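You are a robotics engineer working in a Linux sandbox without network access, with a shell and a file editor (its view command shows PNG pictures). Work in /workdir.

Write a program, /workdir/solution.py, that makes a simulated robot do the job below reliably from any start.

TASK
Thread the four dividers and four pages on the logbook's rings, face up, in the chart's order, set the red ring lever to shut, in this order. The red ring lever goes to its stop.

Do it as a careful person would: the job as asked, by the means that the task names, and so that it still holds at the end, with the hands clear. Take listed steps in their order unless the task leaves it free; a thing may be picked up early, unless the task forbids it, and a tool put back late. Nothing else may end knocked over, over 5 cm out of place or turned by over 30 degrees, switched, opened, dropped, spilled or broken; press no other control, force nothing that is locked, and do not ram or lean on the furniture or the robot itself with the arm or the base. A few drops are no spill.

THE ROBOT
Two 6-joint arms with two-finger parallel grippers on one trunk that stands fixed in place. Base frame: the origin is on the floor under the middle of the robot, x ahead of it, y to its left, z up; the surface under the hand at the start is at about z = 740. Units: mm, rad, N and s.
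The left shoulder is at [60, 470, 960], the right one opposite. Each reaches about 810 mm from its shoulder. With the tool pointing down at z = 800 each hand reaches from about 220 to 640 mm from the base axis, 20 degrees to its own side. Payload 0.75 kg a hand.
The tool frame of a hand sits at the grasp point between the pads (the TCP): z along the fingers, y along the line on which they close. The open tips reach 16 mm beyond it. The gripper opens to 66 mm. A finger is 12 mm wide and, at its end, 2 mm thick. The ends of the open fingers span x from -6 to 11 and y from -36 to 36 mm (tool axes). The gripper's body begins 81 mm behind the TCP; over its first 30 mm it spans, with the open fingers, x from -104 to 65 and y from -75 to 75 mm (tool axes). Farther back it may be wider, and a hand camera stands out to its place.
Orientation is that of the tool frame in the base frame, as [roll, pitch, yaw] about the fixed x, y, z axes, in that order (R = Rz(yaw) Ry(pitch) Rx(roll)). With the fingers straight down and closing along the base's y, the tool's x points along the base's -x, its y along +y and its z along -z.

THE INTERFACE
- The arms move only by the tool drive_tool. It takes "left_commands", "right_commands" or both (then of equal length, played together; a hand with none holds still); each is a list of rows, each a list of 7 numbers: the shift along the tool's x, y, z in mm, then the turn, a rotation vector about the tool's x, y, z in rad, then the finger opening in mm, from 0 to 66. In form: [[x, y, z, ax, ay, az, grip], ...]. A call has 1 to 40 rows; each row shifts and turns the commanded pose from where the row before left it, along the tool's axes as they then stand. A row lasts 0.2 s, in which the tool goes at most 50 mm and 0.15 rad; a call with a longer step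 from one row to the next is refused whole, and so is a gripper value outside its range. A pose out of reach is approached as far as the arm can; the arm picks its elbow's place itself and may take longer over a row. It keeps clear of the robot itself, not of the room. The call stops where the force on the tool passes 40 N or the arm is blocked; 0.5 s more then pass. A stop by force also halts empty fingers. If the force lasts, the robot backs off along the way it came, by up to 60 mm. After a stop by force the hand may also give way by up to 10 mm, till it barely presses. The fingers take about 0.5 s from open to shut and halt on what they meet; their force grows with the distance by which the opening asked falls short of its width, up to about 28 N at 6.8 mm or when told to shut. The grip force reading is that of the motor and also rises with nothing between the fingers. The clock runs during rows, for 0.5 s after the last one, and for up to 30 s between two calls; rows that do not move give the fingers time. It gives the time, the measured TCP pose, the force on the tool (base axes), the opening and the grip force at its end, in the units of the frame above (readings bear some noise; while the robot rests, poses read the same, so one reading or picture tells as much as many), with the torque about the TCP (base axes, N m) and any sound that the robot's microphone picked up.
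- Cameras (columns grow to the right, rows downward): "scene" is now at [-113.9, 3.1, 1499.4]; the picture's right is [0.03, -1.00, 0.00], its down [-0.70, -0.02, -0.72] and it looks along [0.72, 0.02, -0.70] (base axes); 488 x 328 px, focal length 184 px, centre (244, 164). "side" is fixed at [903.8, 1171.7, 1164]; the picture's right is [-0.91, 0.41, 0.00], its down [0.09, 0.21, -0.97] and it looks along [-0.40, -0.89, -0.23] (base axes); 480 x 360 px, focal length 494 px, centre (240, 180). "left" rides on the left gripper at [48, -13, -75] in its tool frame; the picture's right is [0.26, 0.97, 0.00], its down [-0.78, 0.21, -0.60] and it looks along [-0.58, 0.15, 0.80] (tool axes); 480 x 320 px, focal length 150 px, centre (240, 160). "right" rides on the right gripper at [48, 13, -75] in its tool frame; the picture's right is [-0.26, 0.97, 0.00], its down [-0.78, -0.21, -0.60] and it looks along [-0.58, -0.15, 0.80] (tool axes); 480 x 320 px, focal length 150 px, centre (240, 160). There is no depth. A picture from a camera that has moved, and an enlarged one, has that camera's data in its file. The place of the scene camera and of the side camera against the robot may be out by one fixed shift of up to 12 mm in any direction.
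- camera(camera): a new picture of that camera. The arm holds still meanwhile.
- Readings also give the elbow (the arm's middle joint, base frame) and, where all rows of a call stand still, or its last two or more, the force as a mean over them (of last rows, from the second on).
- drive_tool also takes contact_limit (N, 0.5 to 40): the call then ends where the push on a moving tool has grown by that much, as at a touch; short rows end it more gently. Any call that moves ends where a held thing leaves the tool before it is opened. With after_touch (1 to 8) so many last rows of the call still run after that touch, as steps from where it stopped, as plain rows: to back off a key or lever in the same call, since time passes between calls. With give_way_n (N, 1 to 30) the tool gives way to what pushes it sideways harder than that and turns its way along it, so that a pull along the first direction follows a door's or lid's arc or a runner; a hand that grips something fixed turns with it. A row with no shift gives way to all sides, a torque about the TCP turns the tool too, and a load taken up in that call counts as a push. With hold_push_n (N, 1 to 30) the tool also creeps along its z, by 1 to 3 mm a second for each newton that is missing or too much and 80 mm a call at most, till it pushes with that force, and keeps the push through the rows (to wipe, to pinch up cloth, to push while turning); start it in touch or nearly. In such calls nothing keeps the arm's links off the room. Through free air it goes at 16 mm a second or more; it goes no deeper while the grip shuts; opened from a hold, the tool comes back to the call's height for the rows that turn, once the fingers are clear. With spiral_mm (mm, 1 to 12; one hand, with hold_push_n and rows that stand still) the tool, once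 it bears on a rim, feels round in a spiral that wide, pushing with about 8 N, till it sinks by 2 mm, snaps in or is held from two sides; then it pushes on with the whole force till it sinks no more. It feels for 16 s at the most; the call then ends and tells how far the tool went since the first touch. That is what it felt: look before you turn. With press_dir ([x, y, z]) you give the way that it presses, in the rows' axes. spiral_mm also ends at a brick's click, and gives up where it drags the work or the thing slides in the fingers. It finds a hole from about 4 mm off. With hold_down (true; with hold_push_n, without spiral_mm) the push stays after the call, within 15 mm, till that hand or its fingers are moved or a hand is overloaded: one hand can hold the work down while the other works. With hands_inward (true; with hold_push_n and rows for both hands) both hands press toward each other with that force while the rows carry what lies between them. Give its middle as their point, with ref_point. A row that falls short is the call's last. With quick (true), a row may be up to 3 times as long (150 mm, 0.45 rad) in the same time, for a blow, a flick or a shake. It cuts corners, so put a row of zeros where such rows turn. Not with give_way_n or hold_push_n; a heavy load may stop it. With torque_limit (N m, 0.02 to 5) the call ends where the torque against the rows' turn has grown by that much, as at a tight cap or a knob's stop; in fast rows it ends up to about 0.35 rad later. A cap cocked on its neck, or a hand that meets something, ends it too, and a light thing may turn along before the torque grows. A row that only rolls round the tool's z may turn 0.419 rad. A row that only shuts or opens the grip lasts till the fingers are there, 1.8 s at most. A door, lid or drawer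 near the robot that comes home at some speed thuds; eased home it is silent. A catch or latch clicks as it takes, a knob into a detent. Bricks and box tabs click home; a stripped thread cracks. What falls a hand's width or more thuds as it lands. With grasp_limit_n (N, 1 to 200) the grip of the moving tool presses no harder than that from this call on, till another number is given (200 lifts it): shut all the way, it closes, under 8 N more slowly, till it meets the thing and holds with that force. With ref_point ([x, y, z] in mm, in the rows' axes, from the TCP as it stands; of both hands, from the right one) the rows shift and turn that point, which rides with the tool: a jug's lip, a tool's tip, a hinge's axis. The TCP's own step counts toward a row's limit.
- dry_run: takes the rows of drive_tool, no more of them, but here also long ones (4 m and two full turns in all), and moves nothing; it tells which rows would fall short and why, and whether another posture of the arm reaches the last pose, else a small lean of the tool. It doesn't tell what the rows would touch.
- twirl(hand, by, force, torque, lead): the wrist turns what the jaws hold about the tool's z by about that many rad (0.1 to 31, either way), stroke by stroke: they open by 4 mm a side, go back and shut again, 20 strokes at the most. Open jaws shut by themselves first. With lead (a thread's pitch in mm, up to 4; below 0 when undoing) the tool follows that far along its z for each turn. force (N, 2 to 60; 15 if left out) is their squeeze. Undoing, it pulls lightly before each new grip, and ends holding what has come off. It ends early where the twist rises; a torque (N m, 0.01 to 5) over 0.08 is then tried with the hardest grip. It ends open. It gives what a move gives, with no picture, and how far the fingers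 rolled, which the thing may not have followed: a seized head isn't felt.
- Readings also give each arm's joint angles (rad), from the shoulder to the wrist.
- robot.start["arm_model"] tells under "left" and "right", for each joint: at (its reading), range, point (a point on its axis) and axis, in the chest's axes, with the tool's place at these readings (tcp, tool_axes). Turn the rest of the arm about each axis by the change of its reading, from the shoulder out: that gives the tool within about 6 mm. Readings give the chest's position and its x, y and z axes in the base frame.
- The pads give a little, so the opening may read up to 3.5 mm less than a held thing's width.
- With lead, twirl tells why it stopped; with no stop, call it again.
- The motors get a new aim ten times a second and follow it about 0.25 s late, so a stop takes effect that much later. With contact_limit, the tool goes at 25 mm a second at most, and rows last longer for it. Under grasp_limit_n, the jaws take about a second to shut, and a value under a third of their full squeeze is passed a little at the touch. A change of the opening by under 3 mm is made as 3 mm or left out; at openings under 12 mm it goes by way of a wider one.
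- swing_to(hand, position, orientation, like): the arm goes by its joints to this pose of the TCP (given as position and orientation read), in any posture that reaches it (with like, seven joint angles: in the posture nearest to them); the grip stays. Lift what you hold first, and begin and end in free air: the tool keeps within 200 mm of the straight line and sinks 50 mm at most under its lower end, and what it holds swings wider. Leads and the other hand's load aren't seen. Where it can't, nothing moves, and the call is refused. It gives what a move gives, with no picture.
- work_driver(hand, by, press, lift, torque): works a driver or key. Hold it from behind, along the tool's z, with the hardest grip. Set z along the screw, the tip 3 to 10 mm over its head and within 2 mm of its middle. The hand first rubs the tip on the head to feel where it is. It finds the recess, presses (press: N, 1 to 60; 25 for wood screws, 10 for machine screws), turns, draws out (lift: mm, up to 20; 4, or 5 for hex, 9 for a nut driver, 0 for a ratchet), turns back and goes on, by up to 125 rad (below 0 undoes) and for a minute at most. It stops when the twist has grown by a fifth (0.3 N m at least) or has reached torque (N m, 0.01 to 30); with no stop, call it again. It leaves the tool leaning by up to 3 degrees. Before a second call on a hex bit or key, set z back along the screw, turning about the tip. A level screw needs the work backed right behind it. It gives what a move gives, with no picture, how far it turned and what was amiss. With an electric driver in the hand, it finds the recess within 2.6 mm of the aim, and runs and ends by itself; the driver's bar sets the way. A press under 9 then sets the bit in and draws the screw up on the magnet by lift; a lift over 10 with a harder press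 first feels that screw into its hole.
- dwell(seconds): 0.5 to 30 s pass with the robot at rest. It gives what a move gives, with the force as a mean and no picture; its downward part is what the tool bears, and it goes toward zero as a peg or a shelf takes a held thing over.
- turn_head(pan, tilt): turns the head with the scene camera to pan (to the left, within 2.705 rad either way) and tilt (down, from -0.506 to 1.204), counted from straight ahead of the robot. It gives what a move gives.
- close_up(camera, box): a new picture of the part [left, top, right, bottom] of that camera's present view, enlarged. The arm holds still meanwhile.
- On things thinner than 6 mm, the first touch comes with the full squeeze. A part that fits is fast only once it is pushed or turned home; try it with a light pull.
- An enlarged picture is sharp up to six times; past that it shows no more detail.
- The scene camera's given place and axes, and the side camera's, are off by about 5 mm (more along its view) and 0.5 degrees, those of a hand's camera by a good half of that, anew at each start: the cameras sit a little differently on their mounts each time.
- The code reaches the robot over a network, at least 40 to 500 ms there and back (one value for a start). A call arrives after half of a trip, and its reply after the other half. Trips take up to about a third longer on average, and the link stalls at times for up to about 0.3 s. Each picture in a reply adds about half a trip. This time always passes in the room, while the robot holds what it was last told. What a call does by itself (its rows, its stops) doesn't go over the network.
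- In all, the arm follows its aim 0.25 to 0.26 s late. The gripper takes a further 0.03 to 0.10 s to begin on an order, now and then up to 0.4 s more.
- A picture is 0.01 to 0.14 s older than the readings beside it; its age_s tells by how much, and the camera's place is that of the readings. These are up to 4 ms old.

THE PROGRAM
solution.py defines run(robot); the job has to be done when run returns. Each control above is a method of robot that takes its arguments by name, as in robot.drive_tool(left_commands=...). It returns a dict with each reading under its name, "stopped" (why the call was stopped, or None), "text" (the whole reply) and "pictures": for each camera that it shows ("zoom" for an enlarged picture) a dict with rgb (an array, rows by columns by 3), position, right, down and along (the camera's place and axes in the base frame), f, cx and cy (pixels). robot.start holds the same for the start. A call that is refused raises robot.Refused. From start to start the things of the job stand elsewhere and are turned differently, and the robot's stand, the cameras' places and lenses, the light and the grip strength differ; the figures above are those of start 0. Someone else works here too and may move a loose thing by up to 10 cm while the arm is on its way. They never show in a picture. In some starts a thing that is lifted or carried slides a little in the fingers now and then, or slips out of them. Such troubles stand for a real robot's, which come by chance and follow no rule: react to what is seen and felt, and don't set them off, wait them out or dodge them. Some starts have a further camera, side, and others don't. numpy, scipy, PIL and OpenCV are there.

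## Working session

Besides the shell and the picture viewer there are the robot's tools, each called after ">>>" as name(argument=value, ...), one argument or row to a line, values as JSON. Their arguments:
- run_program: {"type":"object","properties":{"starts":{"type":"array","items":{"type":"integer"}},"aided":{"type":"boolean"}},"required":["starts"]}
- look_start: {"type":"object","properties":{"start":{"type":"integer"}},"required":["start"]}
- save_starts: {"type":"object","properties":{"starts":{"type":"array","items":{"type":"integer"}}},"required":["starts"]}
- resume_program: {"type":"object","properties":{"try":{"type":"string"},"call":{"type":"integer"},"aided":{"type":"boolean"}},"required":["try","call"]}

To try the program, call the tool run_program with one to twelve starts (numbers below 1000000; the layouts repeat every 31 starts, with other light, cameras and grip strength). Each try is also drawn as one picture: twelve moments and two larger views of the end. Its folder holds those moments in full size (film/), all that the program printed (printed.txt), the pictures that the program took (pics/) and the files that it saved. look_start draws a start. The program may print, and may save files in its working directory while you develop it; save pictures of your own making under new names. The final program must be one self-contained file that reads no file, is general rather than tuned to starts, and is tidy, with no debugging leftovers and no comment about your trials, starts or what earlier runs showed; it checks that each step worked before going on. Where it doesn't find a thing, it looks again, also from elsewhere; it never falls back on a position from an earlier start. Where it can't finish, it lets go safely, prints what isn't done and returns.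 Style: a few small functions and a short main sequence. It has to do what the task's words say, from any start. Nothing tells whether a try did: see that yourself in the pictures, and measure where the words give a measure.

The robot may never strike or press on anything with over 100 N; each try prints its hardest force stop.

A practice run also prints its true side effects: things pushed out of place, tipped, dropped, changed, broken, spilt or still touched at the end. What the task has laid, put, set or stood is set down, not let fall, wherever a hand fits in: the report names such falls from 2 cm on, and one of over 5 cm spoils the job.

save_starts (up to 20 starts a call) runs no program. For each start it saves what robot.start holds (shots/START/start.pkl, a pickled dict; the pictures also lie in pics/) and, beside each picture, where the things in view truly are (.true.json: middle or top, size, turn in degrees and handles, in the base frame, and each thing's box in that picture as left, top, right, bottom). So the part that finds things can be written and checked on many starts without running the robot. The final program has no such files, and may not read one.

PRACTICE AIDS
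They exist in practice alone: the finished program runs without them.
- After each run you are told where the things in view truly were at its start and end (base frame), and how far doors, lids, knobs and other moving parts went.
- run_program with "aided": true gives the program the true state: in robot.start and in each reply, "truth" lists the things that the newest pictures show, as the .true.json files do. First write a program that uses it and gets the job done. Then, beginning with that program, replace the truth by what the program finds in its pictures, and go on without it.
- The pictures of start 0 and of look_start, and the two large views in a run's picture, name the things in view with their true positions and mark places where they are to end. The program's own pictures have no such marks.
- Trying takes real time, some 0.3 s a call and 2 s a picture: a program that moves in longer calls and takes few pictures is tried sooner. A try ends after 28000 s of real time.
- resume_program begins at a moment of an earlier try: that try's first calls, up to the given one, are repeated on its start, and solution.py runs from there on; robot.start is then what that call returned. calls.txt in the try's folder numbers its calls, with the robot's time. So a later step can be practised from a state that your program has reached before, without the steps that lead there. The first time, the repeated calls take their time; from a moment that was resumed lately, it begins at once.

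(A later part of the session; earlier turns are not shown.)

```bash
cd /workdir; cat src/a_base.py src/b_arm.py
```

```text
"""File four dividers and four pages on the logbook's rings, then shut the rings.

Units are mm and rad, poses are 4 x 4 matrices. A sheet's frame has its origin between
its two holes, x toward its heading and z out of its face; the binder's frame lies
likewise between its two posts. The world frame is the base frame as the scene camera
sees it; each arm is calibrated against that by its own camera.
"""
from contextlib import suppress
from copy import deepcopy
from itertools import chain, product
from operator import itemgetter

import cv2
import numpy as np
from numpy.linalg import inv, norm
from scipy.spatial.transform import Rotation

TABLE = 740.0
LEVEL = {"binder": TABLE + 2.6, "page": TABLE + 21.7, "divider": TABLE + 47.0}
COLOURS = ("red", "yellow", "green", "blue")
TINT = {"white": (0, .3, .7), "dark": (-.3, -.4, -.3),
        "red": (1, -1, 0), "yellow": (0, 1, -1), "green": (-1, 1, 0), "blue": (-1, 0, 1)}
TIP = np.array([3.0, 0.0, 16.0])  # where the fingertips meet, in the tool frame


class Trouble(Exception):
    """A step did not work."""


# ---------------------------------------------------------------- geometry

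def turn(vector):
    return cv2.Rodrigues(np.array(vector, float))[0]


def turn_vector(matrix):
    return Rotation.from_matrix(matrix[:3, :3]).as_rotvec()


def swivel(start, end):
    """The least turn that takes one direction to the other."""
    axis = np.cross(start, end)
    return turn(axis / (norm(axis) + 1e-12) * np.arctan2(norm(axis), np.dot(start, end)))


def frame(place=(0, 0, 0), axes=np.eye(3)):
    pose = np.eye(4)
    pose[:3, :3], pose[:3, 3] = axes, place
    return pose


def step(twist):
    return frame(twist[:3], turn(twist[3:6]))


def twist_of(pose):
    return np.r_[pose[:3, 3], turn_vector(pose)]


def span(first, second):
    """By how many mm two poses differ, for things the size of a sheet."""
    twist = twist_of(inv(first) @ second)
    return max(norm(twist[:3]), 80 * norm(twist[3:]))


def flat(x, y, yaw, z=0.0):
    return frame((x, y, z), turn([0, 0, yaw]))


def put(pose, points):
    return np.asarray(points, float) @ pose[:3, :3].T + pose[:3, 3]


def grid(*spans):
    return np.stack(np.meshgrid(*[np.linspace(*span) for span in spans]), -1).reshape(-1, len(spans))


def tool_at(tip, heading, pitch, roll):
    """The tool pose with the fingertips at tip. Angles are in degrees; at a roll of 0
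    the tool's y points up, at 180 down, and at 90 its x points up."""
    heading, pitch, roll = np.radians([heading, pitch, roll])
    level = np.array([[0, 0, 1], [1, 0, 0], [0, 1, 0]], float)
    axes = turn([0, 0, heading]) @ turn([0, pitch, 0]) @ level @ turn([0, 0, roll])
    return frame(tip, axes) @ frame(-TIP)


# ---------------------------------------------------------------- fitting outlines to pictures

class View:
    """A picture and its camera. Pixels that are not free are left out of every fit."""

    def __init__(self, picture):
        axes = np.column_stack([picture[key] for key in ("right", "down", "along")])
        self.pose = frame(picture["position"], Rotation.from_matrix(axes).as_matrix())
        self.f, self.centre = picture["f"], np.array([picture["cx"], picture["cy"]])
        self.rgb = cv2.GaussianBlur(picture["rgb"].astype(np.float32), (0, 0), .7)
        self.size = np.array(self.rgb.shape[1::-1])
        self.free = np.ones(self.rgb.shape[:2], np.float32)

    def pixel(self, points, pose=None):
        pose = self.pose if pose is None else pose
        local = (np.asarray(points, float) - pose[:3, 3]) @ pose[:3, :3]
        return self.centre + self.f * local[..., :2] / np.maximum(local[..., 2:], .01)

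    def hide(self, points, margin=4):
        """Leave out the part of the picture that a thing with these points covers."""
        points = points[put(inv(self.pose), points)[:, 2] > 5]
        if len(points) > 2:
            hull = cv2.convexHull(self.pixel(points).astype(np.int32))
            cv2.polylines(cv2.fillConvexPoly(self.free, hull, 0), [hull], True, 0, 2 * margin)


def sample(image, pixels):
    """The image's values at a 2-d grid of pixel places; zero outside it."""
    at = (np.clip(pixels, -99, 9999) - .5).astype(np.float32)
    return cv2.remap(image, at[..., 0], at[..., 1], cv2.INTER_LINEAR)


def edge_line(corners, tint, gap=6.0):
    """Rows of (point, tangent, tint) along a line that has this tint on its left."""
    corners = np.array([(*corner, 0)[:3] for corner in corners], float)
    rows = []
    for a, b in zip(corners, corners[1:]):
        count = max(1, int(norm(b - a) / gap))
        rows += [np.r_[a + (b - a) * (k + .5) / count, (b - a) / norm(b - a), TINT[tint]]
                 for k in range(count)]
    return np.array(rows)


def edge_box(x0, x1, y0, y1, tint, gap=6.0):
    return edge_line([(x0, y0), (x1, y0), (x1, y1), (x0, y1), (x0, y0)], tint, gap)


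def hole_rim(tint):
    angles = np.linspace(0, -2 * np.pi, 17)
    return edge_line(4 * np.c_[np.cos(angles), np.sin(angles)], tint)


def punched(edges, rim):
    return np.concatenate([edges] + [placed(frame(hole), rim) for hole in HOLES])


def placed(pose, edges):
    return np.c_[put(pose, edges[:, :3]), edges[:, 3:6] @ pose[:3, :3].T, edges[:, 6:]]


def showing(view, poses, edges):
    """How well the edges show at each of these camera poses."""
    at, ahead = (view.pixel((points - poses[:, None, :3, 3]) @ poses[:, :3, :3], np.eye(4))
                 for points in (edges[..., :3], edges[..., :3] + edges[..., 3:6]))
    length = norm(ahead - at, axis=2, keepdims=True) + 1e-9
    across = 3 * (ahead - at)[..., ::-1] * [-1, 1] / length
    drop = ((sample(view.rgb, at - across) - sample(view.rgb, at + across)) * edges[..., 6:]).sum(2)
    free = sample(view.free, at - across) * sample(view.free, at + across)
    return (np.clip(drop, -40, 40) * free * np.minimum(length[..., 0], .2)).sum(1)


def match_edges(view, pose, edges, reach):
    """Seek each edge point's step within reach pixels: (found, pixel, normal, in view)."""
    at = view.pixel(edges[:, :3], pose)
    along = view.pixel(edges[:, :3] + .2 * edges[:, 3:6], pose) - at
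    along /= norm(along, axis=1, keepdims=True) + 1e-9
    normal = along[:, ::-1] * [-1, 1]
    offsets = np.arange(-reach - 1, reach + 1.1, .5)
    places = at[:, None] + offsets[:, None] * normal[:, None]
    colour = sum(sample(view.rgb, places + k * along[:, None]) for k in (-1, 0, 1)) / 3
    free = sample(view.free, places) > .99
    drop = ((colour[:, :-2] - colour[:, 2:]) * edges[:, None, 6:]).sum(2)
    before, here, after = drop[:, :-2], drop[:, 1:-1], drop[:, 2:]
    peak = (here >= before) & (here > after) & (here > 4) & free[:, :-4] & free[:, 4:]
    offsets = offsets[2:-2]
    best = np.arange(len(at)), (here * peak * np.exp(-.5 * (offsets / (reach + 1)) ** 2)).argmax(1)
    bend = np.minimum(before[best] - 2 * here[best] + after[best], -1e-6)
    offset = offsets[best[1]] + .25 * (before[best] - after[best]) / bend
    return peak[best], at + offset[:, None] * normal, normal, free[:, free.shape[1] // 2]


class Fit:
    """Fit numbers x, expected within their spread about zero, so that model(x), a list of
    (view, camera pose, edges), lies on the pictures."""

    def __init__(self, model, spread, reaches=(10, 7, 4, 2, 2), start=0):
        spread = np.array(spread, float)
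        self.x = np.zeros(len(spread)) + start
        for reach in reaches:
            matches = [match_edges(*part, reach) for part in model(self.x)]

            def misfit(x):
                return np.concatenate([
                    ((view.pixel(edges[ok, :3], pose) - pixel[ok]) * normal[ok]).sum(1)
                    for (view, pose, edges), (ok, pixel, normal, _) in zip(model(x), matches)])

            now = misfit(self.x)
            slopes = np.column_stack([(misfit(self.x + d / 1e3) - now) * 1e3 for d in np.diag(spread)])
            change = np.zeros(len(spread))
            for scale in np.geomspace(1.5 * reach, max(.8, reach / 3), 6):
                weight = (1 + ((now + slopes @ change) / scale) ** 2) ** -2 / (.3 + reach / 4) ** 2
                firmness = slopes.T @ (slopes * weight[:, None]) + np.eye(len(spread))
                change = -np.linalg.solve(firmness, slopes.T @ (weight * now) + self.x / spread)
            self.x = self.x + change * spread
        self.seen = np.concatenate([match[3] for match in matches])
        self.hit = np.concatenate([match[0] for match in matches])
        self.hit[self.hit] = abs(misfit(self.x)) < 1.2
        self.share = (self.hit & self.seen).sum() / max(self.seen.sum(), 1)
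        self.covariance = inv(firmness) * np.outer(spread, spread)


def seek(model, spread, count=1500, reaches=(10, 8, 5, 3, 2, 2)):
    """The best of several fits, started from the most promising of many guesses."""
    def scores(guesses):
        shown = 0
        for parts in zip(*map(model, guesses)):
            views, poses, edges = zip(*parts)
            shown += showing(views[0], np.array(poses), edges[0] if edges[0] is edges[1] else np.array(edges))
        return shown / (1 + norm(np.divide(guesses, spread), axis=1) ** 2 / 100)

    guesses = np.random.default_rng(0).normal(size=(count, len(spread))) * spread
    promise = np.concatenate([scores(some) for some in np.array_split(guesses, count // 250)])
    fits = [Fit(model, spread, reaches, x) for x in (0, *guesses[promise.argsort()[-count // 500:]])]
    return fits[scores([fit.x for fit in fits]).argmax()]


def outline_of(kind, colour):
    if kind == "page":
        return np.r_[edge_box(-85.5, 85.5, -98, 10, "white"), edge_box(44, 79.5, -94, -11, colour)]
    if kind == "divider":
        return edge_box(-85.5, 85.5, -98, 20, colour)
    return np.concatenate([edge_box(-92, 92, *span, "white")
                           for span in ((-107.2, 42.8), (49, 92.5), (99, 247))])


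BINDER = ("binder", "white")
SHEETS = [(kind, colour) for kind in ("divider", "page") for colour in COLOURS]
OUTLINE = {thing: outline_of(*thing) for thing in SHEETS + [BINDER]}
TAB_AT_FOOT = ("divider", "blue")
LEFT_EDGE = {"page": 10, "divider": 20}
HOLES = np.array([(-40.0, 0, 0), (40.0, 0, 0)])
POSTS = HOLES + (0, 0, 30)  # their tips

# ---------------------------------------------------------------- the arms

def finger_outline(opening):
    lines = []
    for s in (1, -1):
        y = opening / 2
        back = [(14.85, s * (y + 17.6), -19), (7.8, s * (y + 2.1), 16)]
        pad = [(7.8, s * y, 16), (-1.95, s * y, 16), (-20.4, s * (y + 5.1), -34)]
        lines += [edge_line(line[::s], "dark", 1.7) for line in (back, pad)]
    return np.concatenate(lines)


class Arm:
    """One arm. Its readings are off by some degrees, so it is steered through a model of
    those errors that is fitted anew whenever its camera has found where the hand truly is."""

    JOINTS = [0, 1, 3, 4, 5, 6]
    # joint offsets, joint sag per N m, shift and turn of the base, shift and turn of the tool
    SPREAD = np.repeat([.05, .01, 5, .005, 2.5, .005], [6, 6, 3, 3, 3, 3])
    DRIFT = np.repeat([.004, 0, 0, 0, .7, .003], [6, 6, 3, 3, 3, 3])

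    def __init__(self, robot, side):
        self.robot, self.side, self.sign = robot, side, 1 if side == "left" else -1
        start, model = robot.start, robot.start["arm_model"][side]
        chest = frame(start["chest position"])
        self.points = put(chest, model["point"])[self.JOINTS]
        self.axes = np.array(model["axis"])[self.JOINTS]
        self.axes /= norm(self.axes, axis=1, keepdims=True)
        self.zero = np.array(model["at"])[self.JOINTS]
        self.limits = np.array(model["range"])[self.JOINTS].T + [[.03], [-.03]]
        axes = Rotation.from_matrix(np.array(model["tool_axes"]).T).as_matrix()
        self.home = chest @ frame(model["tcp"], axes)
        self.errors, self.doubt = np.zeros(len(self.SPREAD)), np.diag(self.SPREAD ** 2)
        self.slack = np.array([[3, 22, 5, 6, 8, 3], [3, 8, 5, 1, 0, 3]]) / 1e3
        self.opening, self.empty_width = 66, 0
        self.note(start)
        self.aim = self.reading
        view = self.whole = View(start["pictures"][side])
        self.given_mount, fingers = inv(self.reading) @ view.pose, finger_outline(self.width)
        fit = Fit(lambda x: [(view, frame(x) @ self.given_mount, fingers)], [3] * 3, (14, 10, 7, 4, 2, 2))
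        self.mount = frame(fit.x) @ self.given_mount

    def note(self, reply):
        value = {key[len(self.side) + 1:]: reply[key] for key in reply if key.startswith(self.side)}
        self.q, self.width = np.array(value["joint angles"])[self.JOINTS], value["width"]
        self.force = np.array(value["force"])  # debug
        self.read(frame(value["position"], Rotation.from_euler("xyz", value["orientation"]).as_matrix()))

    def read(self, pose):
        self.reading, self.q = pose, self.solve(pose, self.q, true=False)[0]

    def chain(self, q):
        """The tool's pose as it would be read, and each joint's point and axis."""
        pose, points, axes = np.eye(4), [], []
        for point, axis, angle in zip(self.points, self.axes, q - self.zero):
            points.append(pose[:3, :3] @ point + pose[:3, 3])
            axes.append(pose[:3, :3] @ axis)
            bend = turn(axis * angle)
            pose = pose @ frame(point - bend @ point, bend)
        return pose @ self.home, np.array(points), np.array(axes)

    def loads(self, q):
        """Roughly the torque of the arm's weight on each joint, in N m."""
        pose, points, axes = self.chain(q)
        weights = ((points[2], 8, 2), (points[4], 7, 3), (put(pose, (-10, 0, -110)), 10, 6))
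        torque = np.zeros(6)
        for centre, weight, count in weights:
            lever = (centre - points) / 1e3
            torque[:count] += (weight * (axes[:, 1] * lever[:, 0] - axes[:, 0] * lever[:, 1]))[:count]
        return torque

    def true_at(self, q, errors=None, loads=None):
        errors = self.errors if errors is None else errors
        loads = self.loads(q) if loads is None else loads
        return step(errors[12:18]) @ self.chain(q + errors[:6] + errors[6:12] * loads)[0] @ step(errors[18:])

    @property
    def pose(self):
        return self.true_at(self.q)

    def solve(self, goal, q, true=True):
        """Joint readings near q that bring the tool to the goal, and by how much they miss it."""
        for _ in range(40):
            pose, points, axes = self.chain(q)
            pose = self.true_at(q) if true else pose
            miss = np.r_[goal[:3, 3] - pose[:3, 3], 200 * turn_vector(goal[:3, :3] @ pose[:3, :3].T)]
            if norm(miss) < .02:
                break
            slopes = np.r_[np.cross(axes, pose[:3, 3] - points).T, 200 * axes.T]
            change = np.linalg.solve(slopes.T @ slopes + 25 * np.eye(6), slopes.T @ miss)
            q = np.clip(q + change * min(1, .4 / abs(change).max()), *self.limits)
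        return q, norm(miss)

    def posture(self, goal):
        """Joint readings for the goal with the wrist bent the way it is at the start, or None."""
        for roll in (0, 1.5, -1.5):
            q, miss = self.solve(goal, np.array([.4, .3, 1.8, roll, 1, -roll]))
            if miss < .5 and q[4] > .15 and q[2] > .45:
                return q
        return None

    def is_near(self, goal):
        """Whether the arm gets to the goal without rolling its wrist far round."""
        q = self.posture(goal)
        return q is not None and abs(q - self.q).max() < 1.5

    def commands(self, postures):
        aims = [self.aim] + [self.chain(q)[0] for q in postures]
        rows = [[*twist_of(inv(a) @ b).tolist(), float(self.opening)] for a, b in zip(aims, aims[1:])]
        return {self.side + "_commands": rows}

    def play(self, postures):
        for first in range(0, len(postures), 40):
            some = postures[first:first + 40]
            reply = self.robot.drive_tool(**self.commands(some))
            self.note(reply)
            self.aim = self.chain(some[-1])[0]
            if reply["stopped"] or "out of reach" in reply["text"]:
                self.aim = self.reading
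                raise Trouble(f"the {self.side} arm was stopped: {reply['stopped'] or 'out of reach'}")

    def anchor(self):
        """Set the aim outright, since moves are relative and one that fell short leaves it unknown."""
        angles = Rotation.from_matrix(self.aim[:3, :3]).as_euler("xyz")
        self.note(self.robot.swing_to(hand=self.side, position=self.aim[:3, 3].tolist(),
                                      orientation=angles.tolist(), like=np.insert(self.q, 2, 0).tolist()))

    def reaches(self, *goals):
        """Whether the arm can take these poses in turn without meeting the robot itself."""
        postures = [self.posture(goal) for goal in goals]
        if any(q is None for q in postures):
            return False
        way = [*np.linspace(self.aimed(), postures[0], 20), *postures[1:]]
        return "short" not in self.robot.dry_run(**self.commands(way))["text"]

    def next_posture(self, goal, q):
        q, miss = self.solve(goal, q)
        if miss > 1:
            raise Trouble(f"a way is out of the {self.side} arm's reach")
        return q

    def aimed(self):
        return self.solve(self.aim, self.q, true=False)[0]

    def swing(self, goal):
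        """Go to the goal by the joints."""
        first, last = self.aimed(), self.posture(goal)
        if last is None:
            raise Trouble(f"a pose is out of the {self.side} arm's reach")
        way = [self.chain(q)[0] for q in np.linspace(first, last, 9)]
        steps = np.array([twist_of(inv(a) @ b) for a, b in zip(way, way[1:])])
        count = 8 * max(norm(steps[:, :3], axis=1).max() / 42, norm(steps[:, 3:], axis=1).max() / .13)
        self.play(np.linspace(first, last, int(count) + 2)[1:])

    def go(self, *goals, pace=30):
        """Go straight through the goals, by pace mm a row."""
        postures = [self.aimed()]
        for goal in goals:
            pose = self.true_at(postures[-1])
            twist = twist_of(inv(pose) @ goal)
            count = int(max(norm(twist[:3]) / pace, norm(twist[3:]) / min(.12, pace / 200))) + 1
            for share in np.linspace(0, 1, count + 1)[1:]:
                postures.append(self.next_posture(pose @ step(twist * share), postures[-1]))
        self.play(postures[1:])

    def glide(self, *goals, pace=3):
        """Follow a short way closely: aim each joint ahead by the slack that friction leaves it."""
        postures, q = [], self.q
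        for goal in goals:
            target = self.next_posture(goal, q)
            way = np.sign(target - q) * (abs(target - q) > .0012)
            index = (way > 0).astype(int), np.arange(6)
            count = int(max(span(self.true_at(q), goal) / pace, abs(target - q).max() / .04)) + 1
            postures += list(np.linspace(q, target, count + 1)[1:] + way * self.slack[index])
            q = target
        self.play(postures + postures[-1:] * 2 + [q + (self.slack[1] - self.slack[0]) / 2])
        self.slack[index] = np.clip(self.slack[index] + .5 * way * (q - self.q), -.01, .035)

    def settle(self, goal, within, tries=3, pace=10):
        for _ in range(tries):
            if span(self.pose, goal) > within:
                self.glide(goal, pace=pace)

    def jaws(self, opening):
        self.opening = opening
        self.play([self.aimed()] * 2)

    @property
    def holds(self):
        return self.opening == 0 and self.width > self.empty_width + .08
```

```bash
cd /workdir; cat src/c_see.py
```

```text
# ---------------------------------------------------------------- seeing

# hue, its play and the least saturation
HUES = {"red": (4, 13, .4), "yellow": (49, 10, .55), "green": (132, 30, .27), "blue": (217, 25, .3)}


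def coloured(view, colour):
    hue, richness, light = cv2.split(cv2.cvtColor(view.rgb / 255, cv2.COLOR_RGB2HSV))
    middle, play, least = HUES[colour]
    return view.free * (abs((hue - middle + 180) % 360 - 180) < play) * (richness > least) * (light > .15)


def has_colour(view, thing, poses):
    """For each pose, whether the picture has the thing's colour where it belongs."""
    if thing == BINDER:
        return np.ones(len(poses), bool)
    mask = cv2.dilate(coloured(view, thing[1]), np.ones((5, 5)))

    def filled(x0, x1):
        spots = grid((x0, x1, 2), (-80, -20, 4), (0, 0, 1), (1, 1, 1)) @ np.transpose(poses, (0, 2, 1))
        return sample(mask, view.pixel(spots[..., :3])).mean(1) > .6

    return filled(56, 68) & ~filled(-60, 0) if thing[0] == "page" else filled(-60, 0)


def blobs(view, colour):
    mask = cv2.morphologyEx(coloured(view, colour).astype(np.uint8), cv2.MORPH_CLOSE, np.ones((3, 3)))
    found = cv2.findContours(mask, cv2.RETR_EXTERNAL, cv2.CHAIN_APPROX_NONE)[0]
    return [blob[:, 0] for blob in sorted(found, key=cv2.contourArea, reverse=True) if len(blob) > 15]


def chart_spots(view):
    """Where the chart draws the sheets on its paper: dividers in full colour, pages with a header."""
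    paper = view.rgb.min(2) > np.maximum(.68 * view.rgb.max(2), .35 * np.percentile(view.rgb, 99))
    spots = {}
    for colour in COLOURS:
        drawn = []
        for blob in blobs(view, colour):
            inside = cv2.fillConvexPoly(np.zeros(paper.shape, np.uint8), cv2.convexHull(blob), 1)
            around = cv2.dilate(inside, np.ones((9, 9))) > cv2.dilate(inside, np.ones((5, 5)))
            if paper[around].mean() > .75 and view.free[around].all():
                drawn.append((blob[:, 0].mean(), blob[:, 1].min()))
        spots.update(zip((("divider", colour), ("page", colour)), drawn))
    return spots


def box_around(view, point, zoom):
    half = view.size / zoom / 2
    middle = np.clip(view.pixel(point), half, view.size - half)
    return np.r_[middle - half, middle + half].tolist()


def apart(first, second):
    """How far a sheet's holes are at one pose from where they are at the other."""
    return norm((put(first, HOLES) - put(second, HOLES))[:, :2], axis=1).max()


def fit_lying(view, thing, guess):
    """How much shows of a lying thing's least visible kind of edge near the guess, and at which pose."""
    fit = seek(lambda x: [(view, inv(guess @ flat(*x)) @ view.pose, OUTLINE[thing])],
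               (8, 8, .08), 2000, (5, 3, 2, 2))
    kinds = np.unique(abs(OUTLINE[thing][:, 3:]), axis=0, return_inverse=True)[1].ravel()
    expected = np.maximum(np.bincount(kinds, fit.seen), np.bincount(kinds) / 2)
    return (np.bincount(kinds, fit.hit) / expected).min(), guess @ flat(*fit.x)


def likely_places(view, thing):
    """The two best poses for the thing in a picture of the whole table."""
    spots = grid((220, 700, 41), (-600, 600, 101), (-.6, .6, 13))
    guesses = np.tile(flat(0, 0, 0, LEVEL[thing[0]]), (len(spots), 1, 1))
    guesses[:, :2, 3], guesses[:, :3, :3] = spots[:, :2], Rotation.from_rotvec(spots * (0, 0, 1)).as_matrix()
    batches = [some[has_colour(view, thing, some)] for some in np.array_split(guesses, 20)]
    scores = [showing(view, inv(some) @ view.pose, OUTLINE[thing][::4]) if len(some) else [] for some in batches]
    best = np.concatenate(batches)[np.concatenate(scores).argsort()[-6:]]
    fits = [fit_lying(view, thing, guess) for guess in best]
    return [pose for _, pose in sorted(fits, key=itemgetter(0), reverse=True)[:2]]


def lies_at(view, thing, pose):
    fit = Fit(lambda x: [(view, view.pose, placed(pose @ flat(*x), OUTLINE[thing]))], (5, 5, .05), (5, 3, 2))
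    debug("target", round(fit.share, 2), fit.x)
    return fit.share > .65 and apart(pose, pose @ flat(*fit.x)) < 5


class Scene:
    """The scene camera, and the places of the things as it has seen them."""

    TILT = .87

    def __init__(self, robot):
        self.robot, self.correction, self.places = robot, np.eye(4), {}
        robot.turn_head(pan=0, tilt=self.TILT)
        self.whole = View(robot.camera(camera="scene")["pictures"]["scene"])

    def view(self, point, zoom):
        reply = self.robot.close_up(camera="scene", box=box_around(self.whole, point, zoom))
        view = View(reply["pictures"]["zoom"])
        view.pose = view.pose @ self.correction
        return view

    def edges(self):
        return np.concatenate([placed(pose, OUTLINE[thing]) for thing, pose in self.places.items()])

    def check(self, thing, guess, least=.6):
        """The thing's pose if it lies near the guess, else None; and the picture."""
        view = self.view(put(guess, OUTLINE[thing][:, :3].mean(0)), 5)
        share, pose = fit_lying(view, thing, guess)
        debug("check", thing, round(share, 2), twist_of(inv(guess) @ pose)[[0, 1, 5]] * [1, 1, 57], show=[(view, view.pose, placed(pose, OUTLINE[thing]))])
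        return (pose if share >= least and has_colour(view, thing, [pose]).all() else None), view

    def overview(self, pan, point=(430, 0, TABLE), zoom=1.5):
        self.robot.turn_head(pan=pan, tilt=self.TILT)
        view = self.view(point, zoom)
        self.robot.turn_head(pan=0, tilt=self.TILT)
        return view

    def find(self, thing, overviews=(), least=.6):
        """Seek the thing in these pictures, then in new ones with the head turned this way and that."""
        for overview in chain(overviews, map(self.overview, (0, .4, -.4))):
            for guess in likely_places(overview, thing):
                pose, view = self.check(thing, guess, least)
                if pose is not None:
                    self.places[thing] = pose
                    return view
        raise Trouble(f"the {thing[1]} {thing[0]} is not to be seen")

    def locate(self, thing):
        """Look where the thing is now: where it was, or else anywhere."""
        pose = self.check(thing, self.places[thing])[0] if thing in self.places else None
        if pose is None:
            self.find(thing)
        else:
            self.places[thing] = pose
        return self.places[thing]

    def survey(self):
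        """Find everything. Outlines fit only loosely till the camera's pose is corrected."""
        overview, views = self.overview(0), {}
        for things in (SHEETS, [BINDER]):
            views.update({thing: self.find(thing, [overview], .3) for thing in things})
            self.true_up(views)

    def true_up(self, views):
        """Correct the camera's pose by the things' known sizes and heights, given a view of each."""
        def poses(x):
            return {thing: self.places[thing] @ flat(*move) for thing, move in zip(views, x[6:].reshape(-1, 3))}

        fit = Fit(lambda x: [(views[thing], views[thing].pose @ step(x), placed(pose, OUTLINE[thing]))
                             for thing, pose in poses(x).items()],
                  [7] * 3 + [.008] * 3 + [30, 30, .1] * len(views), (5, 3, 2, 2))
        self.places.update(poses(fit.x))
        self.correction = self.correction @ step(fit.x)
        for view in views.values():
            view.pose = view.pose @ step(fit.x)
        debug("survey", twist_of(self.correction) * [1, 1, 1, 57, 57, 57], fit.share)

    def read_chart(self):
        """The sheets as the chart behind the binder shows them, in two rows of four."""
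        for pan in (0, .2, -.2):
            view = self.overview(pan, (780, 30, TABLE + 130), 2.2)
            for thing, pose in self.places.items():
                view.hide(put(pose, OUTLINE[thing][:, :3]), 1)
            spots = chart_spots(view)
            if len(spots) == len(SHEETS):
                rows = sorted(spots, key=lambda thing: spots[thing][1])
                return sorted(rows[:4], key=spots.get) + sorted(rows[4:], key=spots.get)
        raise Trouble("the chart cannot be read")


def hand_view(arm, point=None):
    """A picture from the hand's camera with its fingers left out, enlarged about the point if given."""
    if point is None:
        view = View(arm.robot.camera(camera=arm.side)["pictures"][arm.side])
    else:
        arm.whole.pose = arm.pose @ arm.mount
        view = View(arm.robot.close_up(camera=arm.side, box=box_around(arm.whole, point, 2))["pictures"]["zoom"])
    arm.read(view.pose @ inv(arm.given_mount))
    view.pose = arm.pose @ arm.mount
    fingers = put(arm.pose, hand_points(arm.sign, arm.width)[0])
    view.hide(fingers[::2])
    view.hide(fingers[1::2])
    return view


def fix_hand(arm, scene, sheet=None):
    """Find where the hand truly is from the things that its camera sees past the held sheet.
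    Gives the picture, or None if it does not match them."""
    view, loads = hand_view(arm), arm.loads(arm.q)
    view.free[cv2.dilate(view.rgb.max(2), np.ones((9, 9))) < 70] = 0
    if sheet:
        view.hide(sheet.outline(), 10)
    play, edges = np.linalg.cholesky(arm.doubt + np.diag(arm.DRIFT ** 2)), scene.edges()
    fit = seek(lambda x: [(view, arm.true_at(arm.q, arm.errors + play @ x, loads) @ arm.mount, edges)],
               np.ones(len(play)))
    pose = arm.true_at(arm.q, arm.errors + play @ fit.x)  # debug
    debug("fix", arm.side, twist_of(inv(arm.pose) @ pose) * [1, 1, 1, 57, 57, 57], round(norm(fit.x), 1), fit.hit.sum(), fit.seen.sum(), show=[(view, pose @ arm.mount, scene.edges())])
    if fit.hit.sum() < (100 if sheet else 25) or norm(fit.x) > 10 * fit.share - 3:
        return None
    arm.errors, arm.doubt = arm.errors + play @ fit.x, play @ fit.covariance @ play.T
    view.pose = arm.pose @ arm.mount
    return view


def fit_hole(views, middle, rim):
    shifts = grid(*[(-6, 6, 9)] * 3)
    poses = inv([middle @ frame(shift) for shift in shifts])
    start = shifts[sum(showing(view, poses @ view.pose, rim) for view in views).argmax()]
    return Fit(lambda x: [(view, view.pose, placed(middle @ frame(x), rim)) for view in views],
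               [4] * 3, (3, 2, 2), start)


class HeldSheet:
    """A sheet pinched by one hand, which has just shut on it where it was at this pose."""

    def __init__(self, thing, arm, pose):
        self.thing, self.arm, self.seen_well = thing, arm, False
        self.held = inv(arm.pose @ frame(TIP)) @ pose  # seen from the fingertips
        self.flatten()

    def flatten(self):
        """Take it to lie flat in the plane between the pads."""
        self.held = frame(axes=swivel(self.held[:3, 2], (0, -self.arm.sign, 0))) @ self.held
        self.held[1, 3], self.bend = 0, np.zeros(6)

    def pose(self):
        return self.arm.pose @ frame(TIP) @ self.held

    def tool_for(self, pose):
        return pose @ inv(frame(TIP) @ self.held)

    def drooping(self):
        """How it sits in the right hand's fingers when it is held out flat."""
        return frame(axes=turn([.28 * (self.thing[0] == "page"), 0, 0])) @ self.held

    def bent(self, rows, more=0):
        """The rows with their points moved as the sheet is bent. They sag and draw in a little;
        a page whose ends sag droops less as a whole, and one that twists also leans."""
        bend, out = self.bend + more, rows[:, :2] + (0, 44)
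        u, v = (out / (85, 54)).T
        wings = 1.5 * np.hypot(u, .4) - .6
        sag = np.c_[wings, u * v, v * v, wings * v, u ** 3, wings - u * u] @ bend
        out = out * (1 - .6 * sag ** 2 / (out ** 2).sum(1))[:, None]
        points = np.c_[out + (0, 34), sag] @ turn([.0105 * bend[0], .014 * bend[1], 0]) - (0, 78, 0)
        return np.c_[points, rows[:, 3:]]

    def outline(self):
        return put(self.pose(), self.bent(OUTLINE[self.thing][:, :3]))

    def fit_to(self, views, edges, spread, count, least):
        """Find how it has slid and turned in the fingers (six numbers) and how it is bent (six)."""
        fingertips, pose = self.arm.pose @ frame(TIP), self.pose()

        def slipped(x):
            return frame(fingertips[:3, 3]) @ step(x) @ frame(-fingertips[:3, 3]) @ pose

        def model(x):
            back, shape = inv(slipped(x)), self.bent(edges, x[6:])
            return [(view, back @ view.pose, shape) for view in views]

        fit = seek(model, spread * (1 if self.thing[0] == "page" else np.repeat((1, .5, .01), (3, 3, 6))), count)
        debug("sheet", fit.x * np.repeat([1, 57, 1], [3, 3, 6]), round(fit.share, 2), show=model(fit.x))
        if fit.share < least:
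            raise Trouble("it is not to be seen in the fingers")
        self.held, self.bend = inv(fingertips) @ slipped(fit.x), self.bend + fit.x[6:]
        return fit.share

    def locate(self, scene):
        """Find the hanging sheet, seen from behind, as a patch of the colour that its middle has."""
        view = scene.view(put(self.pose(), (0, -44, 0)), 3)
        middle = view.pixel(put(self.pose(), grid((-50, 10, 5), (-70, -20, 5), (0, 0, 1))))
        unlike = norm(view.rgb - np.median(sample(view.rgb, middle[None])[0], 0), axis=2)
        view.rgb = np.dstack([120 - 120 * np.exp(-unlike / 80)] * 3)
        edges = punched(edge_box(-85, 85, -97.5, LEFT_EDGE[self.thing[0]] - .5, "white"), hole_rim("white"))
        self.fit_to([view], edges, np.array([.7, 6, 6, .25, .08, .25] + [1.5] * 6), 12000, .62)

    def find_holes(self, scene, watcher):
        """Where the two holes are, as the scene camera and the other hand's camera see them.
        The binder's place is brought up to date as well."""
        binder, kind = scene.places[BINDER], self.thing[0]
        views = [scene.view(put(binder, (10, 0, 30)), 6), hand_view(watcher, put(binder, (0, 15, 25)))]
        behind = deepcopy(views)
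        for view in behind:
            view.hide(self.outline(), 8)
        fit = seek(lambda x: [(view, inv(binder @ flat(*x[:3])) @ view.pose @ step(x[3:] * k), OUTLINE[BINDER])
                              for k, view in enumerate(behind)],
                   [5, 5, .03] + [1] * 3 + [.005] * 3, 1000, (7, 4, 2, 2))
        if fit.share < .7:
            raise Trouble("the binder is not where it was seen")
        scene.places[BINDER], views[1].pose = binder @ flat(*fit.x[:3]), views[1].pose @ step(fit.x[3:])
        debug("binder", fit.x[:6], round(fit.share, 2))
        rim = hole_rim("white" if kind == "page" else self.thing[1])
        edges = punched(OUTLINE[self.thing], rim[::2])
        share = self.fit_to(views, edges, np.array([3, 3, 3, .1, .06, .04, 9, 5, 3, 3, 4, 6]), 4000, .45)
        middles = [self.pose() @ frame(middle) for middle in self.bent(HOLES)]
        fits = [fit_hole(views, middle, rim) for middle in middles]
        debug("rims", np.ravel([f.x for f in fits]), [f.hit.reshape(2, -1).sum(1).tolist() for f in fits])
        plain = [fit.hit.reshape(2, -1).sum(1).min() > 5 and norm(fit.x) < 18 * (1 - share) + 1 for fit in fits]
        self.seen_well = share > .7 or all(plain)
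        return np.array([put(middle, fit.x * seen) for middle, fit, seen in zip(middles, fits, plain)])
```

```bash
cd /workdir; cat src/d_room.py
```

```text
# ---------------------------------------------------------------- keeping clear

def hand_points(sign, opening):
    """Points all over the fingers and the gripper's body, in the tool frame."""
    across, out, back, side = grid((0, 1, 5), (0, 1, 5), (0, 1, 20), (-1, 1, 2)).T
    back = 96 * back ** 1.5
    x0, x1 = np.maximum(-2 - .37 * back, -28), np.minimum(8 + .2 * back, 23)
    y0, y1 = np.minimum(.1 * back, 5), np.minimum(2 + .44 * back, 26)
    fingers = np.c_[x0 + (x1 - x0) * across, side * (opening / 2 + y0 + (y1 - y0) * out), 16 - back]
    rail = grid((-22, 18, 4), (-75, 75, 25), (-105, -80, 3))
    camera = grid((40, 65, 2), (-10, 10, 3), (-97, -77, 3)) - (0, 14 * sign, 0)
    bracket = grid((-112, 18, 8), (-24, 24, 3), (-140, -100, 3))
    wrist = grid((-30, 30, 3), (-30, 30, 3), (-230, -140, 5))
    return fingers, np.r_[rail, camera, bracket, wrist]


def gap_to(points, boxes):
    """The least distance of the points from boxes given as (pose, low corner, high corner)."""
    gaps = []
    for pose, low, high in boxes:
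        local = put(inv(pose), points)
        out = np.maximum(low - local, local - high)
        gaps.append((norm(np.maximum(out, 0), axis=1) + np.minimum(out.max(1), 0)).min())
    return min(gaps)


def sheet_box(kind, pose):
    return (pose, (-86, -98, -1), (86, 10, 0)) if kind == "page" else (pose, (-86, -98, -2), (86, 20, 0))


def rings_box(binder):
    return binder, (-100, -10, 0), (70, 60, 55)


def rack_boxes(page):
    """The wooden block under a page, the one for the divider behind it, and their base."""
    return [(page, (-63.5, -117, -22), (95, 19, -1)), (page, (141, -117, -22), (263, 19, 23)),
            (page, (95, -117, -22), (141, 19, -14))]


FURNITURE = [(np.eye(4), (190, -900, 0), (1200, 900, TABLE)), (np.eye(4), (-300, -560, 0), (180, 560, 833))]
```

```bash
cd /workdir; cat src/e_job.py
```

```text
# ---------------------------------------------------------------- the job

HANGING = frame((360, 24, 935), turn([0, np.pi / 2, 0]))  # hung upright, even a page stays flat
RELEASE = 30  # the opening at which a sheet is let go
# The holes' way onto the posts, as (to the left, up) from their tips. A page is hooked on
# and drawn back a little, because it would buckle if it were pushed.
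STROKE = {"divider": [(0, 6), (0, -13)], "page": [(3.7, 2.6), (-3, -3.7), (-4.5, -16)]}
PIVOT = np.array([-71, 32, 3.4])  # of the lever, in the binder's frame


def raised(pose, height):
    return frame((0, 0, height)) @ pose


def backed(pose, distance):
    return pose @ frame((0, 0, -distance))


def side_grip(arm, kind, x, depth, z=0, heading=90, pitch=0, roll=0):
    """A grip on the edge of a sheet that faces this arm, in the sheet's frame."""
    if arm.side == "left":
        return tool_at((x, LEFT_EDGE[kind] - depth, z), -heading, pitch, 180 - roll)
    return tool_at((x, depth - 98, z), heading, pitch, roll)


def park(arm):
    arm.opening = 66
    arm.swing(tool_at((330, 470 * arm.sign, 1030), 0, 90, -90))


class Job:
    def __init__(self, robot):
        self.left, self.right = Arm(robot, "left"), Arm(robot, "right")
        self.scene, self.failures = Scene(robot), (Trouble, robot.Refused)
        self.places, self.blocks, self.order, self.tried = self.scene.places, [], [], []
        self.sheet, self.pile = None, 0  # the sheet in hand, and how many are filed, each 1 mm high

    def look_around(self):
        """Find everything, and read the order off the chart."""
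        for arm in (self.left, self.right):
            arm.jaws(0)
            arm.empty_width = arm.width
            debug("empty", arm.width)
            park(arm)
        self.scene.survey()
        self.blocks = [box for colour in COLOURS for box in rack_boxes(self.places["page", colour])]
        self.order = self.scene.read_chart()

    def obstacles(self, but=None):
        """What a hand has to keep clear of; the overhanging edge of a page gives a little."""
        lying = [sheet_box(kind, raised(pose, -4 * (kind == "page")))
                 for (kind, colour), pose in self.places.items() if (kind, colour) not in (BINDER, but)]
        return FURNITURE + self.blocks + lying

    def choose_grip(self, arm, thing):
        """The pinch on the sheet's overhanging corner that leaves most room, and its opening."""
        kind, sheet = thing[0], self.places[thing]
        corner = put(sheet @ side_grip(arm, kind, -85.5, 0), TIP)
        others = [box for box in self.obstacles(thing) if gap_to([corner], [box]) < 200]
        shapes = {opening: hand_points(arm.sign, opening) for opening in (26, 34, 42)}

        def rate(angles, inset, depth, sink, opening):
            grip = sheet @ side_grip(arm, kind, inset - 85.5, depth, -sink, *angles)
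            fingers, body = (put(grip, points) for points in shapes[opening])
            room = min(9, 2 * gap_to(fingers, [sheet_box(kind, sheet)]), gap_to(fingers, others),
                       gap_to(np.r_[body, body - 25 * grip[:3, 2]], others) - 7)
            bite = (put(grip, TIP) - corner) @ grip[:3, 2]
            rating = room + .3 * inset + .7 * min(bite, 15 if kind == "page" else 13) + 8 * abs(grip[2, 1])
            return rating * (room > 2), angles, grip, opening

        details = list(product((8, 12), (12, 15, 18), (1, 4), shapes))
        choices = [max((rate(angles, *detail) for detail in details), key=itemgetter(0))
                   for angles in product(range(30, 91, 12), range(36, 61, 8), (0, 15, 30))]
        choices.sort(key=lambda choice: 3 * self.tried.count((thing, choice[1])) - choice[0])
        for rating, angles, grip, opening in choices:
            astray = frame((-8, 0, -15)) @ grip
            if rating and arm.reaches(raised(backed(grip, 30), 70), backed(astray, 35), astray):
                debug("grip", thing, angles, opening, round(rating, 1))
                self.tried.append((thing, angles))
                return grip, opening
        raise Trouble("there is no room to take hold of it")

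    def pick(self, thing):
        """Lift the sheet by a corner."""
        place = self.scene.locate(thing)
        arm = self.left if place[1, 3] > 0 else self.right
        grip, opening = self.choose_grip(arm, thing)
        arm.swing(raised(backed(grip, 30), 70))
        fix_hand(arm, self.scene)
        arm.opening = opening
        arm.go(raised(backed(grip, 30), 8))
        view = fix_hand(arm, self.scene)
        if not view or not lies_at(view, thing, place):
            raise Trouble("it is not where it was seen")
        for lower, back in ((5, 24), (4, 10), (0, 0)):  # the lower finger has to pass under the edge
            arm.settle(grip @ frame((0, lower * arm.sign, -back)), 1.5)
        if span(arm.pose, grip) > 5:
            raise Trouble("the fingers do not get round its corner")
        pick_snap(self, arm, thing)  # debug
        if thing[0] == "page":  # lift the corner first, so that the slanting pinch does not crease it
            arm.jaws(8)
            pick_snap(self, arm, thing)  # debug
            arm.glide(raised(grip, 7) @ frame((0, -9 * arm.sign, 0)), pace=6)
            pick_snap(self, arm, thing)  # debug
        arm.jaws(0)
        pick_snap(self, arm, thing)  # debug
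        if not arm.holds:
            raise Trouble("the fingers missed it")
        self.sheet = HeldSheet(thing, arm, self.places.pop(thing))
        arm.go(raised(grip, 40), frame((40, -30 * arm.sign, 1000 - place[2, 3])) @ grip, pace=20)

    def hand_over(self):
        """Pass the sheet to the other hand. That takes it near its foot, where there is most
        room beside the binder, but a page has to be threaded by the middle of its edge."""
        sheet, giver = self.sheet, self.sheet.arm
        taker = self.right if giver is self.left else self.left
        grip = side_grip(taker, sheet.thing[0], 0 if taker is self.right and sheet.thing[0] == "page" else -60, 20)
        taker.opening = 56
        sheet.flatten()
        giver.swing(sheet.tool_for(HANGING))
        taker.swing(backed(HANGING @ grip, 65))
        fix_hand(giver, self.scene, sheet)
        fix_hand(taker, self.scene, sheet)
        sheet.locate(self.scene)
        if span(sheet.pose(), HANGING) > 30 and giver.reaches(sheet.tool_for(HANGING)):
            giver.go(sheet.tool_for(HANGING), pace=12)
            sheet.locate(self.scene)
        place = sheet.pose()
        taker.go(backed(place @ grip, 35), place @ grip, pace=15)
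        taker.settle(place @ grip, 2, 2)
        taker.jaws(0)
        debug("width", giver.width, taker.width)
        if not taker.holds:
            raise Trouble("the other hand missed it")
        self.sheet = HeldSheet(sheet.thing, taker, place)
        giver.jaws(50)
        giver.go(backed(giver.pose, 60))

    def room_at(self, pose):
        """How far the open right hand would be from anything but the binder."""
        return gap_to(put(pose, np.concatenate(hand_points(self.right.sign, RELEASE))), self.obstacles())

    def first_clear(self, ways):
        """The first of these lists of poses that the right hand reaches with room to spare."""
        for poses in ways:
            if all(self.room_at(pose) > 10 and self.right.is_near(pose) for pose in poses):
                debug("pitch", round(-np.degrees(np.arcsin(poses[0][2, 2]))))
                return poses
        raise Trouble("there is no room for the hand beside the binder")

    def watch_posts(self):
        """Put the left hand's camera where it sees the posts from the side, past its own fingers."""
        binder = self.places[BINDER]
        for distance, slope, heading in ((190, 45, 0), (200, 38, 15), (230, 33, 20), (270, 30, 25), (330, 28, 25)):
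            eye = POSTS.mean(0) + distance * np.array([0, np.cos(np.radians(slope)), np.sin(np.radians(slope))])
            pose = binder @ tool_at(eye, heading - 90, slope + 10, -90) @ frame(TIP - self.left.mount[:3, 3])
            if self.left.reaches(pose):
                debug("watch", distance)
                self.left.opening = 66
                return self.left.swing(pose)
        raise Trouble("the left hand cannot get a view of the posts")

    def bring_to_posts(self):
        arm, sheet, binder = self.right, self.sheet, self.places[BINDER]
        above = binder @ tool_at((0, -5, 72), 90, 28, 0) @ frame(-sheet.drooping()[:3, 3])
        arm.swing(raised(backed(above, 60), 40))
        self.watch_posts()
        if apart(binder, self.scene.locate(BINDER)) > 8:
            raise Trouble("the binder has been moved")
        fix_hand(self.left, self.scene, sheet)
        arm.go(above)
        sheet.held = sheet.drooping()
        fix_hand(arm, self.scene, sheet)

    def holes(self):
        """Where the sheet's holes are from the posts' tips, in the binder's axes."""
        holes = self.sheet.find_holes(self.scene, self.left)
        debug("holes", (put(inv(self.places[BINDER]), holes) - POSTS).ravel())
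        return put(inv(self.places[BINDER]), holes) - POSTS

    def aligned(self, holes, spot, tilt=0):
        """The right hand's pose that brings these holes to a spot of the stroke."""
        binder, holes = self.places[BINDER], POSTS + holes
        turning = turn([-tilt, 0, 0]) @ swivel(holes[1] - holes[0], (1, 0, 0))
        move = frame(POSTS.mean(0) + (0, *spot), turning) @ frame(-holes.mean(0))
        return binder @ move @ inv(binder) @ self.right.pose

    def are_on(self, holes, depth):
        return self.sheet.seen_well and holes[:, 2].max() < -depth and abs(holes[:, :2]).max() < 3.8

    def stroke(self, first, *rest, depth):
        """Line the holes up and put them over the posts. Tells whether both are on by that depth."""
        holes = self.holes()
        for _ in range(5):
            if (holes[:, 1:] < (-4, 2)).all(1).any():  # its edge is caught behind a post
                return False
            self.right.settle(self.aligned(holes, first), .8)
            holes = self.holes()
            if (abs(holes - (0, *first)) < (1.2, 1.3, 2)).all():
                break
        way = [self.aligned(holes, spot) for spot in rest]
        for _ in range(4):
            self.right.glide(*way)
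            holes = self.holes()
            debug("HOLES", self.sheet.thing, _, holes.ravel(), round(rest[-1][1], 1))
            if self.are_on(holes, depth):
                return True
            way = [self.aligned(holes * (1, 1, 0), (-1, -2))]  # draws on a page that rests on the tips
            if self.sheet.thing[0] == "divider" or holes[:, 1].min() < -3.8 or self.room_at(*way) < 5:
                break
        return False

    def stays_on(self):
        """Loosen the pinch, so that the page springs back, and pinch it again if it has come off."""
        self.right.jaws(12)
        holes = self.holes()
        debug("LOOSE", holes.ravel(), self.sheet.seen_well)
        if self.are_on(holes, 5):
            return True
        self.right.jaws(0)
        return False

    def thread(self):
        """Hold the sheet as flat as the room allows, and try the stroke from above."""
        sheet, kind, start = self.sheet, self.sheet.thing[0], self.right.pose
        first, *_, last = spots = STROKE[kind]
        for shortfall in (4, 5, 6, 8):
            holes, hanging_free = self.holes(), (sheet.held, sheet.bend)
            low, = self.first_clear([self.aligned(holes, last, tilt)] for tilt in np.arange(-.25, .3, .025))
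            above = frame(self.places[BINDER][:3, 1:3] @ np.subtract(first, last)) @ raised(low, 12)
            self.right.go(raised(above, 20), pace=10)
            self.right.glide(above, pace=5)
            if kind == "divider":  # its stiff edge has to end just above the pile, so as not to drop on it
                depth = POSTS[0, 2] - self.pile - 1 + LEFT_EDGE[kind] * low[2, 2]
                if self.stroke(first, (0, -depth), depth=depth - shortfall):
                    return
            elif self.stroke(*spots, depth=4.5) and self.stays_on():
                return
            self.right.glide(above, pace=5)
            self.right.go(start, pace=10)
            sheet.held, sheet.bend = hanging_free
        raise Trouble("its holes do not go onto the posts")

    def lay_down(self):
        """Let the threaded sheet's free edge down on the lower finger, and draw that out."""
        edge = -108 if self.sheet.thing == TAB_AT_FOOT else -98
        start, ends = (0, (0, -30, -60)) if self.sheet.thing[0] == "page" else (-60, (-60,))
        poses = self.first_clear(
            [raised(self.places[BINDER], self.pile) @ tool_at(tip, heading, pitch, 0) @ frame((0, RELEASE / 2, 0))
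             for tip in (((start + x) / 2, edge + 13, z / 2 + 22), (x, edge + 5, z), (x, edge - 14, z))]
            for z, x, heading, pitch in product(range(13, 55, 5), ends, (90, 70, 50), range(30, 61, 3)))
        debug("lay", put(inv(self.places[BINDER]) @ poses[1], TIP - (0, RELEASE / 2, 0)) - (0, 0, self.pile))
        self.right.jaws(RELEASE)
        self.sheet = None
        self.right.glide(*poses, pace=7)
        self.right.go(raised(poses[-1], 50), raised(backed(poses[-1], 30), 110))

    def file(self, thing):
        if not self.sheet:
            self.pick(thing)
        self.hand_over()
        if self.sheet.arm is self.left:
            self.hand_over()
        self.bring_to_posts()
        self.thread()
        self.lay_down()
        park(self.left)
        park(self.right)

    def is_filed(self, thing):
        if self.sheet:
            return False
        binder = self.scene.locate(BINDER)
        pose = self.scene.check(thing, raised(binder, self.pile + 1), 0)[0]  # a wavy page's edges fit badly
        return pose is not None and apart(pose, binder) < 7

    def lever_arc(self, binder):
        """An arm that can turn the lever up about its pivot, its way there and its poses in the turn.
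        A binder that lies too far off for that is drawn a little nearer meanwhile."""
        for pull, pitch, arm in product((0, 40), range(60, 35, -4), (self.right, self.left)):
            grip = frame(-PIVOT) @ tool_at((-94.5, 32, 7.5), 0, pitch, -90)
            arc = [binder @ frame(PIVOT - (pull * share, 0, 0), turn([0, np.radians(44) * share, 0])) @ grip
                   for share in np.linspace(0, 1, 5)]
            way = [frame(binder[:3, :3] @ (-gap, 0, .6 * gap)) @ arc[0] for gap in (27, 17, 8, 0)]
            if arm.reaches(raised(arc[0], 70), way[0], arc[0], raised(arc[-1], -10), backed(arc[-1], 25)):
                debug("lever pitch", pitch, arm.side, pull)
                return arm, way, arc
        raise Trouble("the lever is out of reach")

    def shut_rings(self):
        """Take the lever by its sides and turn it up."""
        binder = self.scene.locate(BINDER)
        arm, way, arc = self.lever_arc(binder)
        arm.opening = RELEASE
        arm.swing(raised(arc[0], 70))
        fix_hand(arm, self.scene)
        arm.go(raised(arc[0], 35))
        view = fix_hand(arm, self.scene)
        if not view or not lies_at(view, BINDER, binder):
            raise Trouble("the binder is not where it was seen")
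        for pose in way:  # creep up on it, because the sheets' corners lie just beyond
            arm.settle(pose, 1.5, pace=2)
        arm.jaws(0)
        if arm.width < 10:
            raise Trouble("the fingers missed the lever")
        lever_snap(self, None)
        for pose in arc[1:]:
            arm.settle(pose, 1.5, 2)
            lever_snap(self, pose)
        arm.jaws(RELEASE)
        arm.glide(backed(arm.pose, 25), pace=6)
        arm.swing(raised(arc[0], 90))
        park(arm)

    def rings_are_shut(self):
        """The shut lever stands up, so there is no red where the open one's end lies."""
        end = put(self.scene.locate(BINDER), grid((-98, -93, 3), (29, 35, 3), (11, 11, 1)))
        view = self.scene.view(end[0], 6)
        debug("red", sample(coloured(view, "red"), view.pixel(end)[None]).mean())
        return sample(coloured(view, "red"), view.pixel(end)[None]).mean() < .2

    def draw_back(self):
        """Get the hands clear after a step has failed; a sheet that is still held stays so."""
        if self.sheet and not self.sheet.arm.holds:
            self.sheet = None
        holder = self.sheet and self.sheet.arm
        for arm in sorted((self.left, self.right), key=lambda arm: arm is holder):
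            arm.doubt += np.diag(arm.SPREAD / 8) ** 2
            with suppress(*self.failures):
                if arm is not holder and arm.opening == 0:
                    arm.jaws(RELEASE)
                clear = raised(arm.pose, 40) if arm is holder else backed(arm.pose, 40)
                arm.go(clear, raised(clear, max(0, 950 - clear[2, 3])), pace=15)
            with suppress(*self.failures):
                if arm is holder:
                    arm.swing(self.sheet.tool_for(HANGING))
                else:
                    park(arm)
                arm.anchor()

    def free_spot(self):
        """A pose in which the held sheet's far edge just rests on the table, clear of everything else."""
        arm = self.sheet.arm
        self.sheet.flatten()
        hand, edges = np.concatenate(hand_points(arm.sign, RELEASE)), put(inv(arm.pose), self.sheet.outline())
        boxes = self.obstacles() + [rings_box(self.places[BINDER])]
        for pitch, x, y in product((15, 20, 25, 35, 45), (340, 410), range(-300, 251, 25)):
            spot = tool_at((x, y, 0), -90 * arm.sign, pitch, 90 + 90 * arm.sign)
            spot = raised(spot, TABLE + self.pile + 5 - put(spot, edges)[:, 2].min())
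            room = min(gap_to(put(spot, edges), boxes), gap_to(put(spot, hand), boxes) - 15)
            if room > 2 and arm.reaches(raised(spot, 140), spot):
                return spot
        raise Trouble("there is no free spot")

    def put_aside(self):
        """Set down a sheet that cannot be filed."""
        with suppress(*self.failures):
            spot = self.free_spot()
            self.sheet.arm.swing(raised(spot, 140))
            self.sheet.arm.go(spot, pace=10)
            self.sheet = None
        self.draw_back()

    def give_up(self, trouble):
        if self.sheet:
            self.put_aside()
        undone = [f"the {colour} {kind}" for kind, colour in (self.order or SHEETS)[self.pile:]]
        print(f"Stopped, because {trouble}. Not done:", ", ".join(undone + ["the ring lever."]))

    def achieve(self, action, done, tries=5):
        """Try the action till it is seen to be done."""
        for _ in range(tries):
            try:
                action()
            except self.failures as trouble:
                print("A step was broken off, because", trouble)
                debug("TROUBLE", trouble)
                self.draw_back()
            if done():
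                return
        raise Trouble("a step failed again and again")


def run(robot):
    job = Job(robot)
    try:
        job.achieve(job.look_around, lambda: job.order)
        for thing in job.order:
            job.achieve(lambda: job.file(thing), lambda: job.is_filed(thing))
            job.pile += 1
        job.achieve(job.shut_rings, job.rings_are_shut)
        print("All eight sheets are on the rings, and the rings are shut.")
    except job.failures as trouble:
        job.give_up(trouble)
```

```bash
cd /workdir; cat dev/mont.py; python3 dev/mont.py /tmp/a.png 2 1.5 runs/048_start551752/pics/002_scene.png runs/048_start551752/pics/009_zoom.png runs/048_start551752/fit014_check_0.jpg runs/048_start551752/fit015_check_0.jpg
```

```text
import sys,cv2,numpy as np
def mont(ims,out,cols=3,scale=1.0,labels=None):
    h=max(i.shape[0] for i in ims); w=max(i.shape[1] for i in ims)
    ims=[np.pad(i,((0,h-i.shape[0]),(0,w-i.shape[1]),(0,0))) for i in ims]
    ims=[cv2.resize(i,None,fx=scale,fy=scale,interpolation=cv2.INTER_CUBIC if scale>1 else cv2.INTER_AREA) for i in ims]
    if labels:
        for i,l in zip(ims,labels): cv2.putText(i,l,(3,14),0,0.5,(255,0,255),1)
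    while len(ims)%cols: ims.append(ims[0]*0)
    cv2.imwrite(out,np.vstack([np.hstack(ims[i:i+cols]) for i in range(0,len(ims),cols)]))
if __name__=='__main__':
    fs=sys.argv[4:]
    mont([cv2.imread(f) for f in fs],sys.argv[1],int(sys.argv[2]),float(sys.argv[3]),[f.split('/')[-1][:-4] for f in fs])
```

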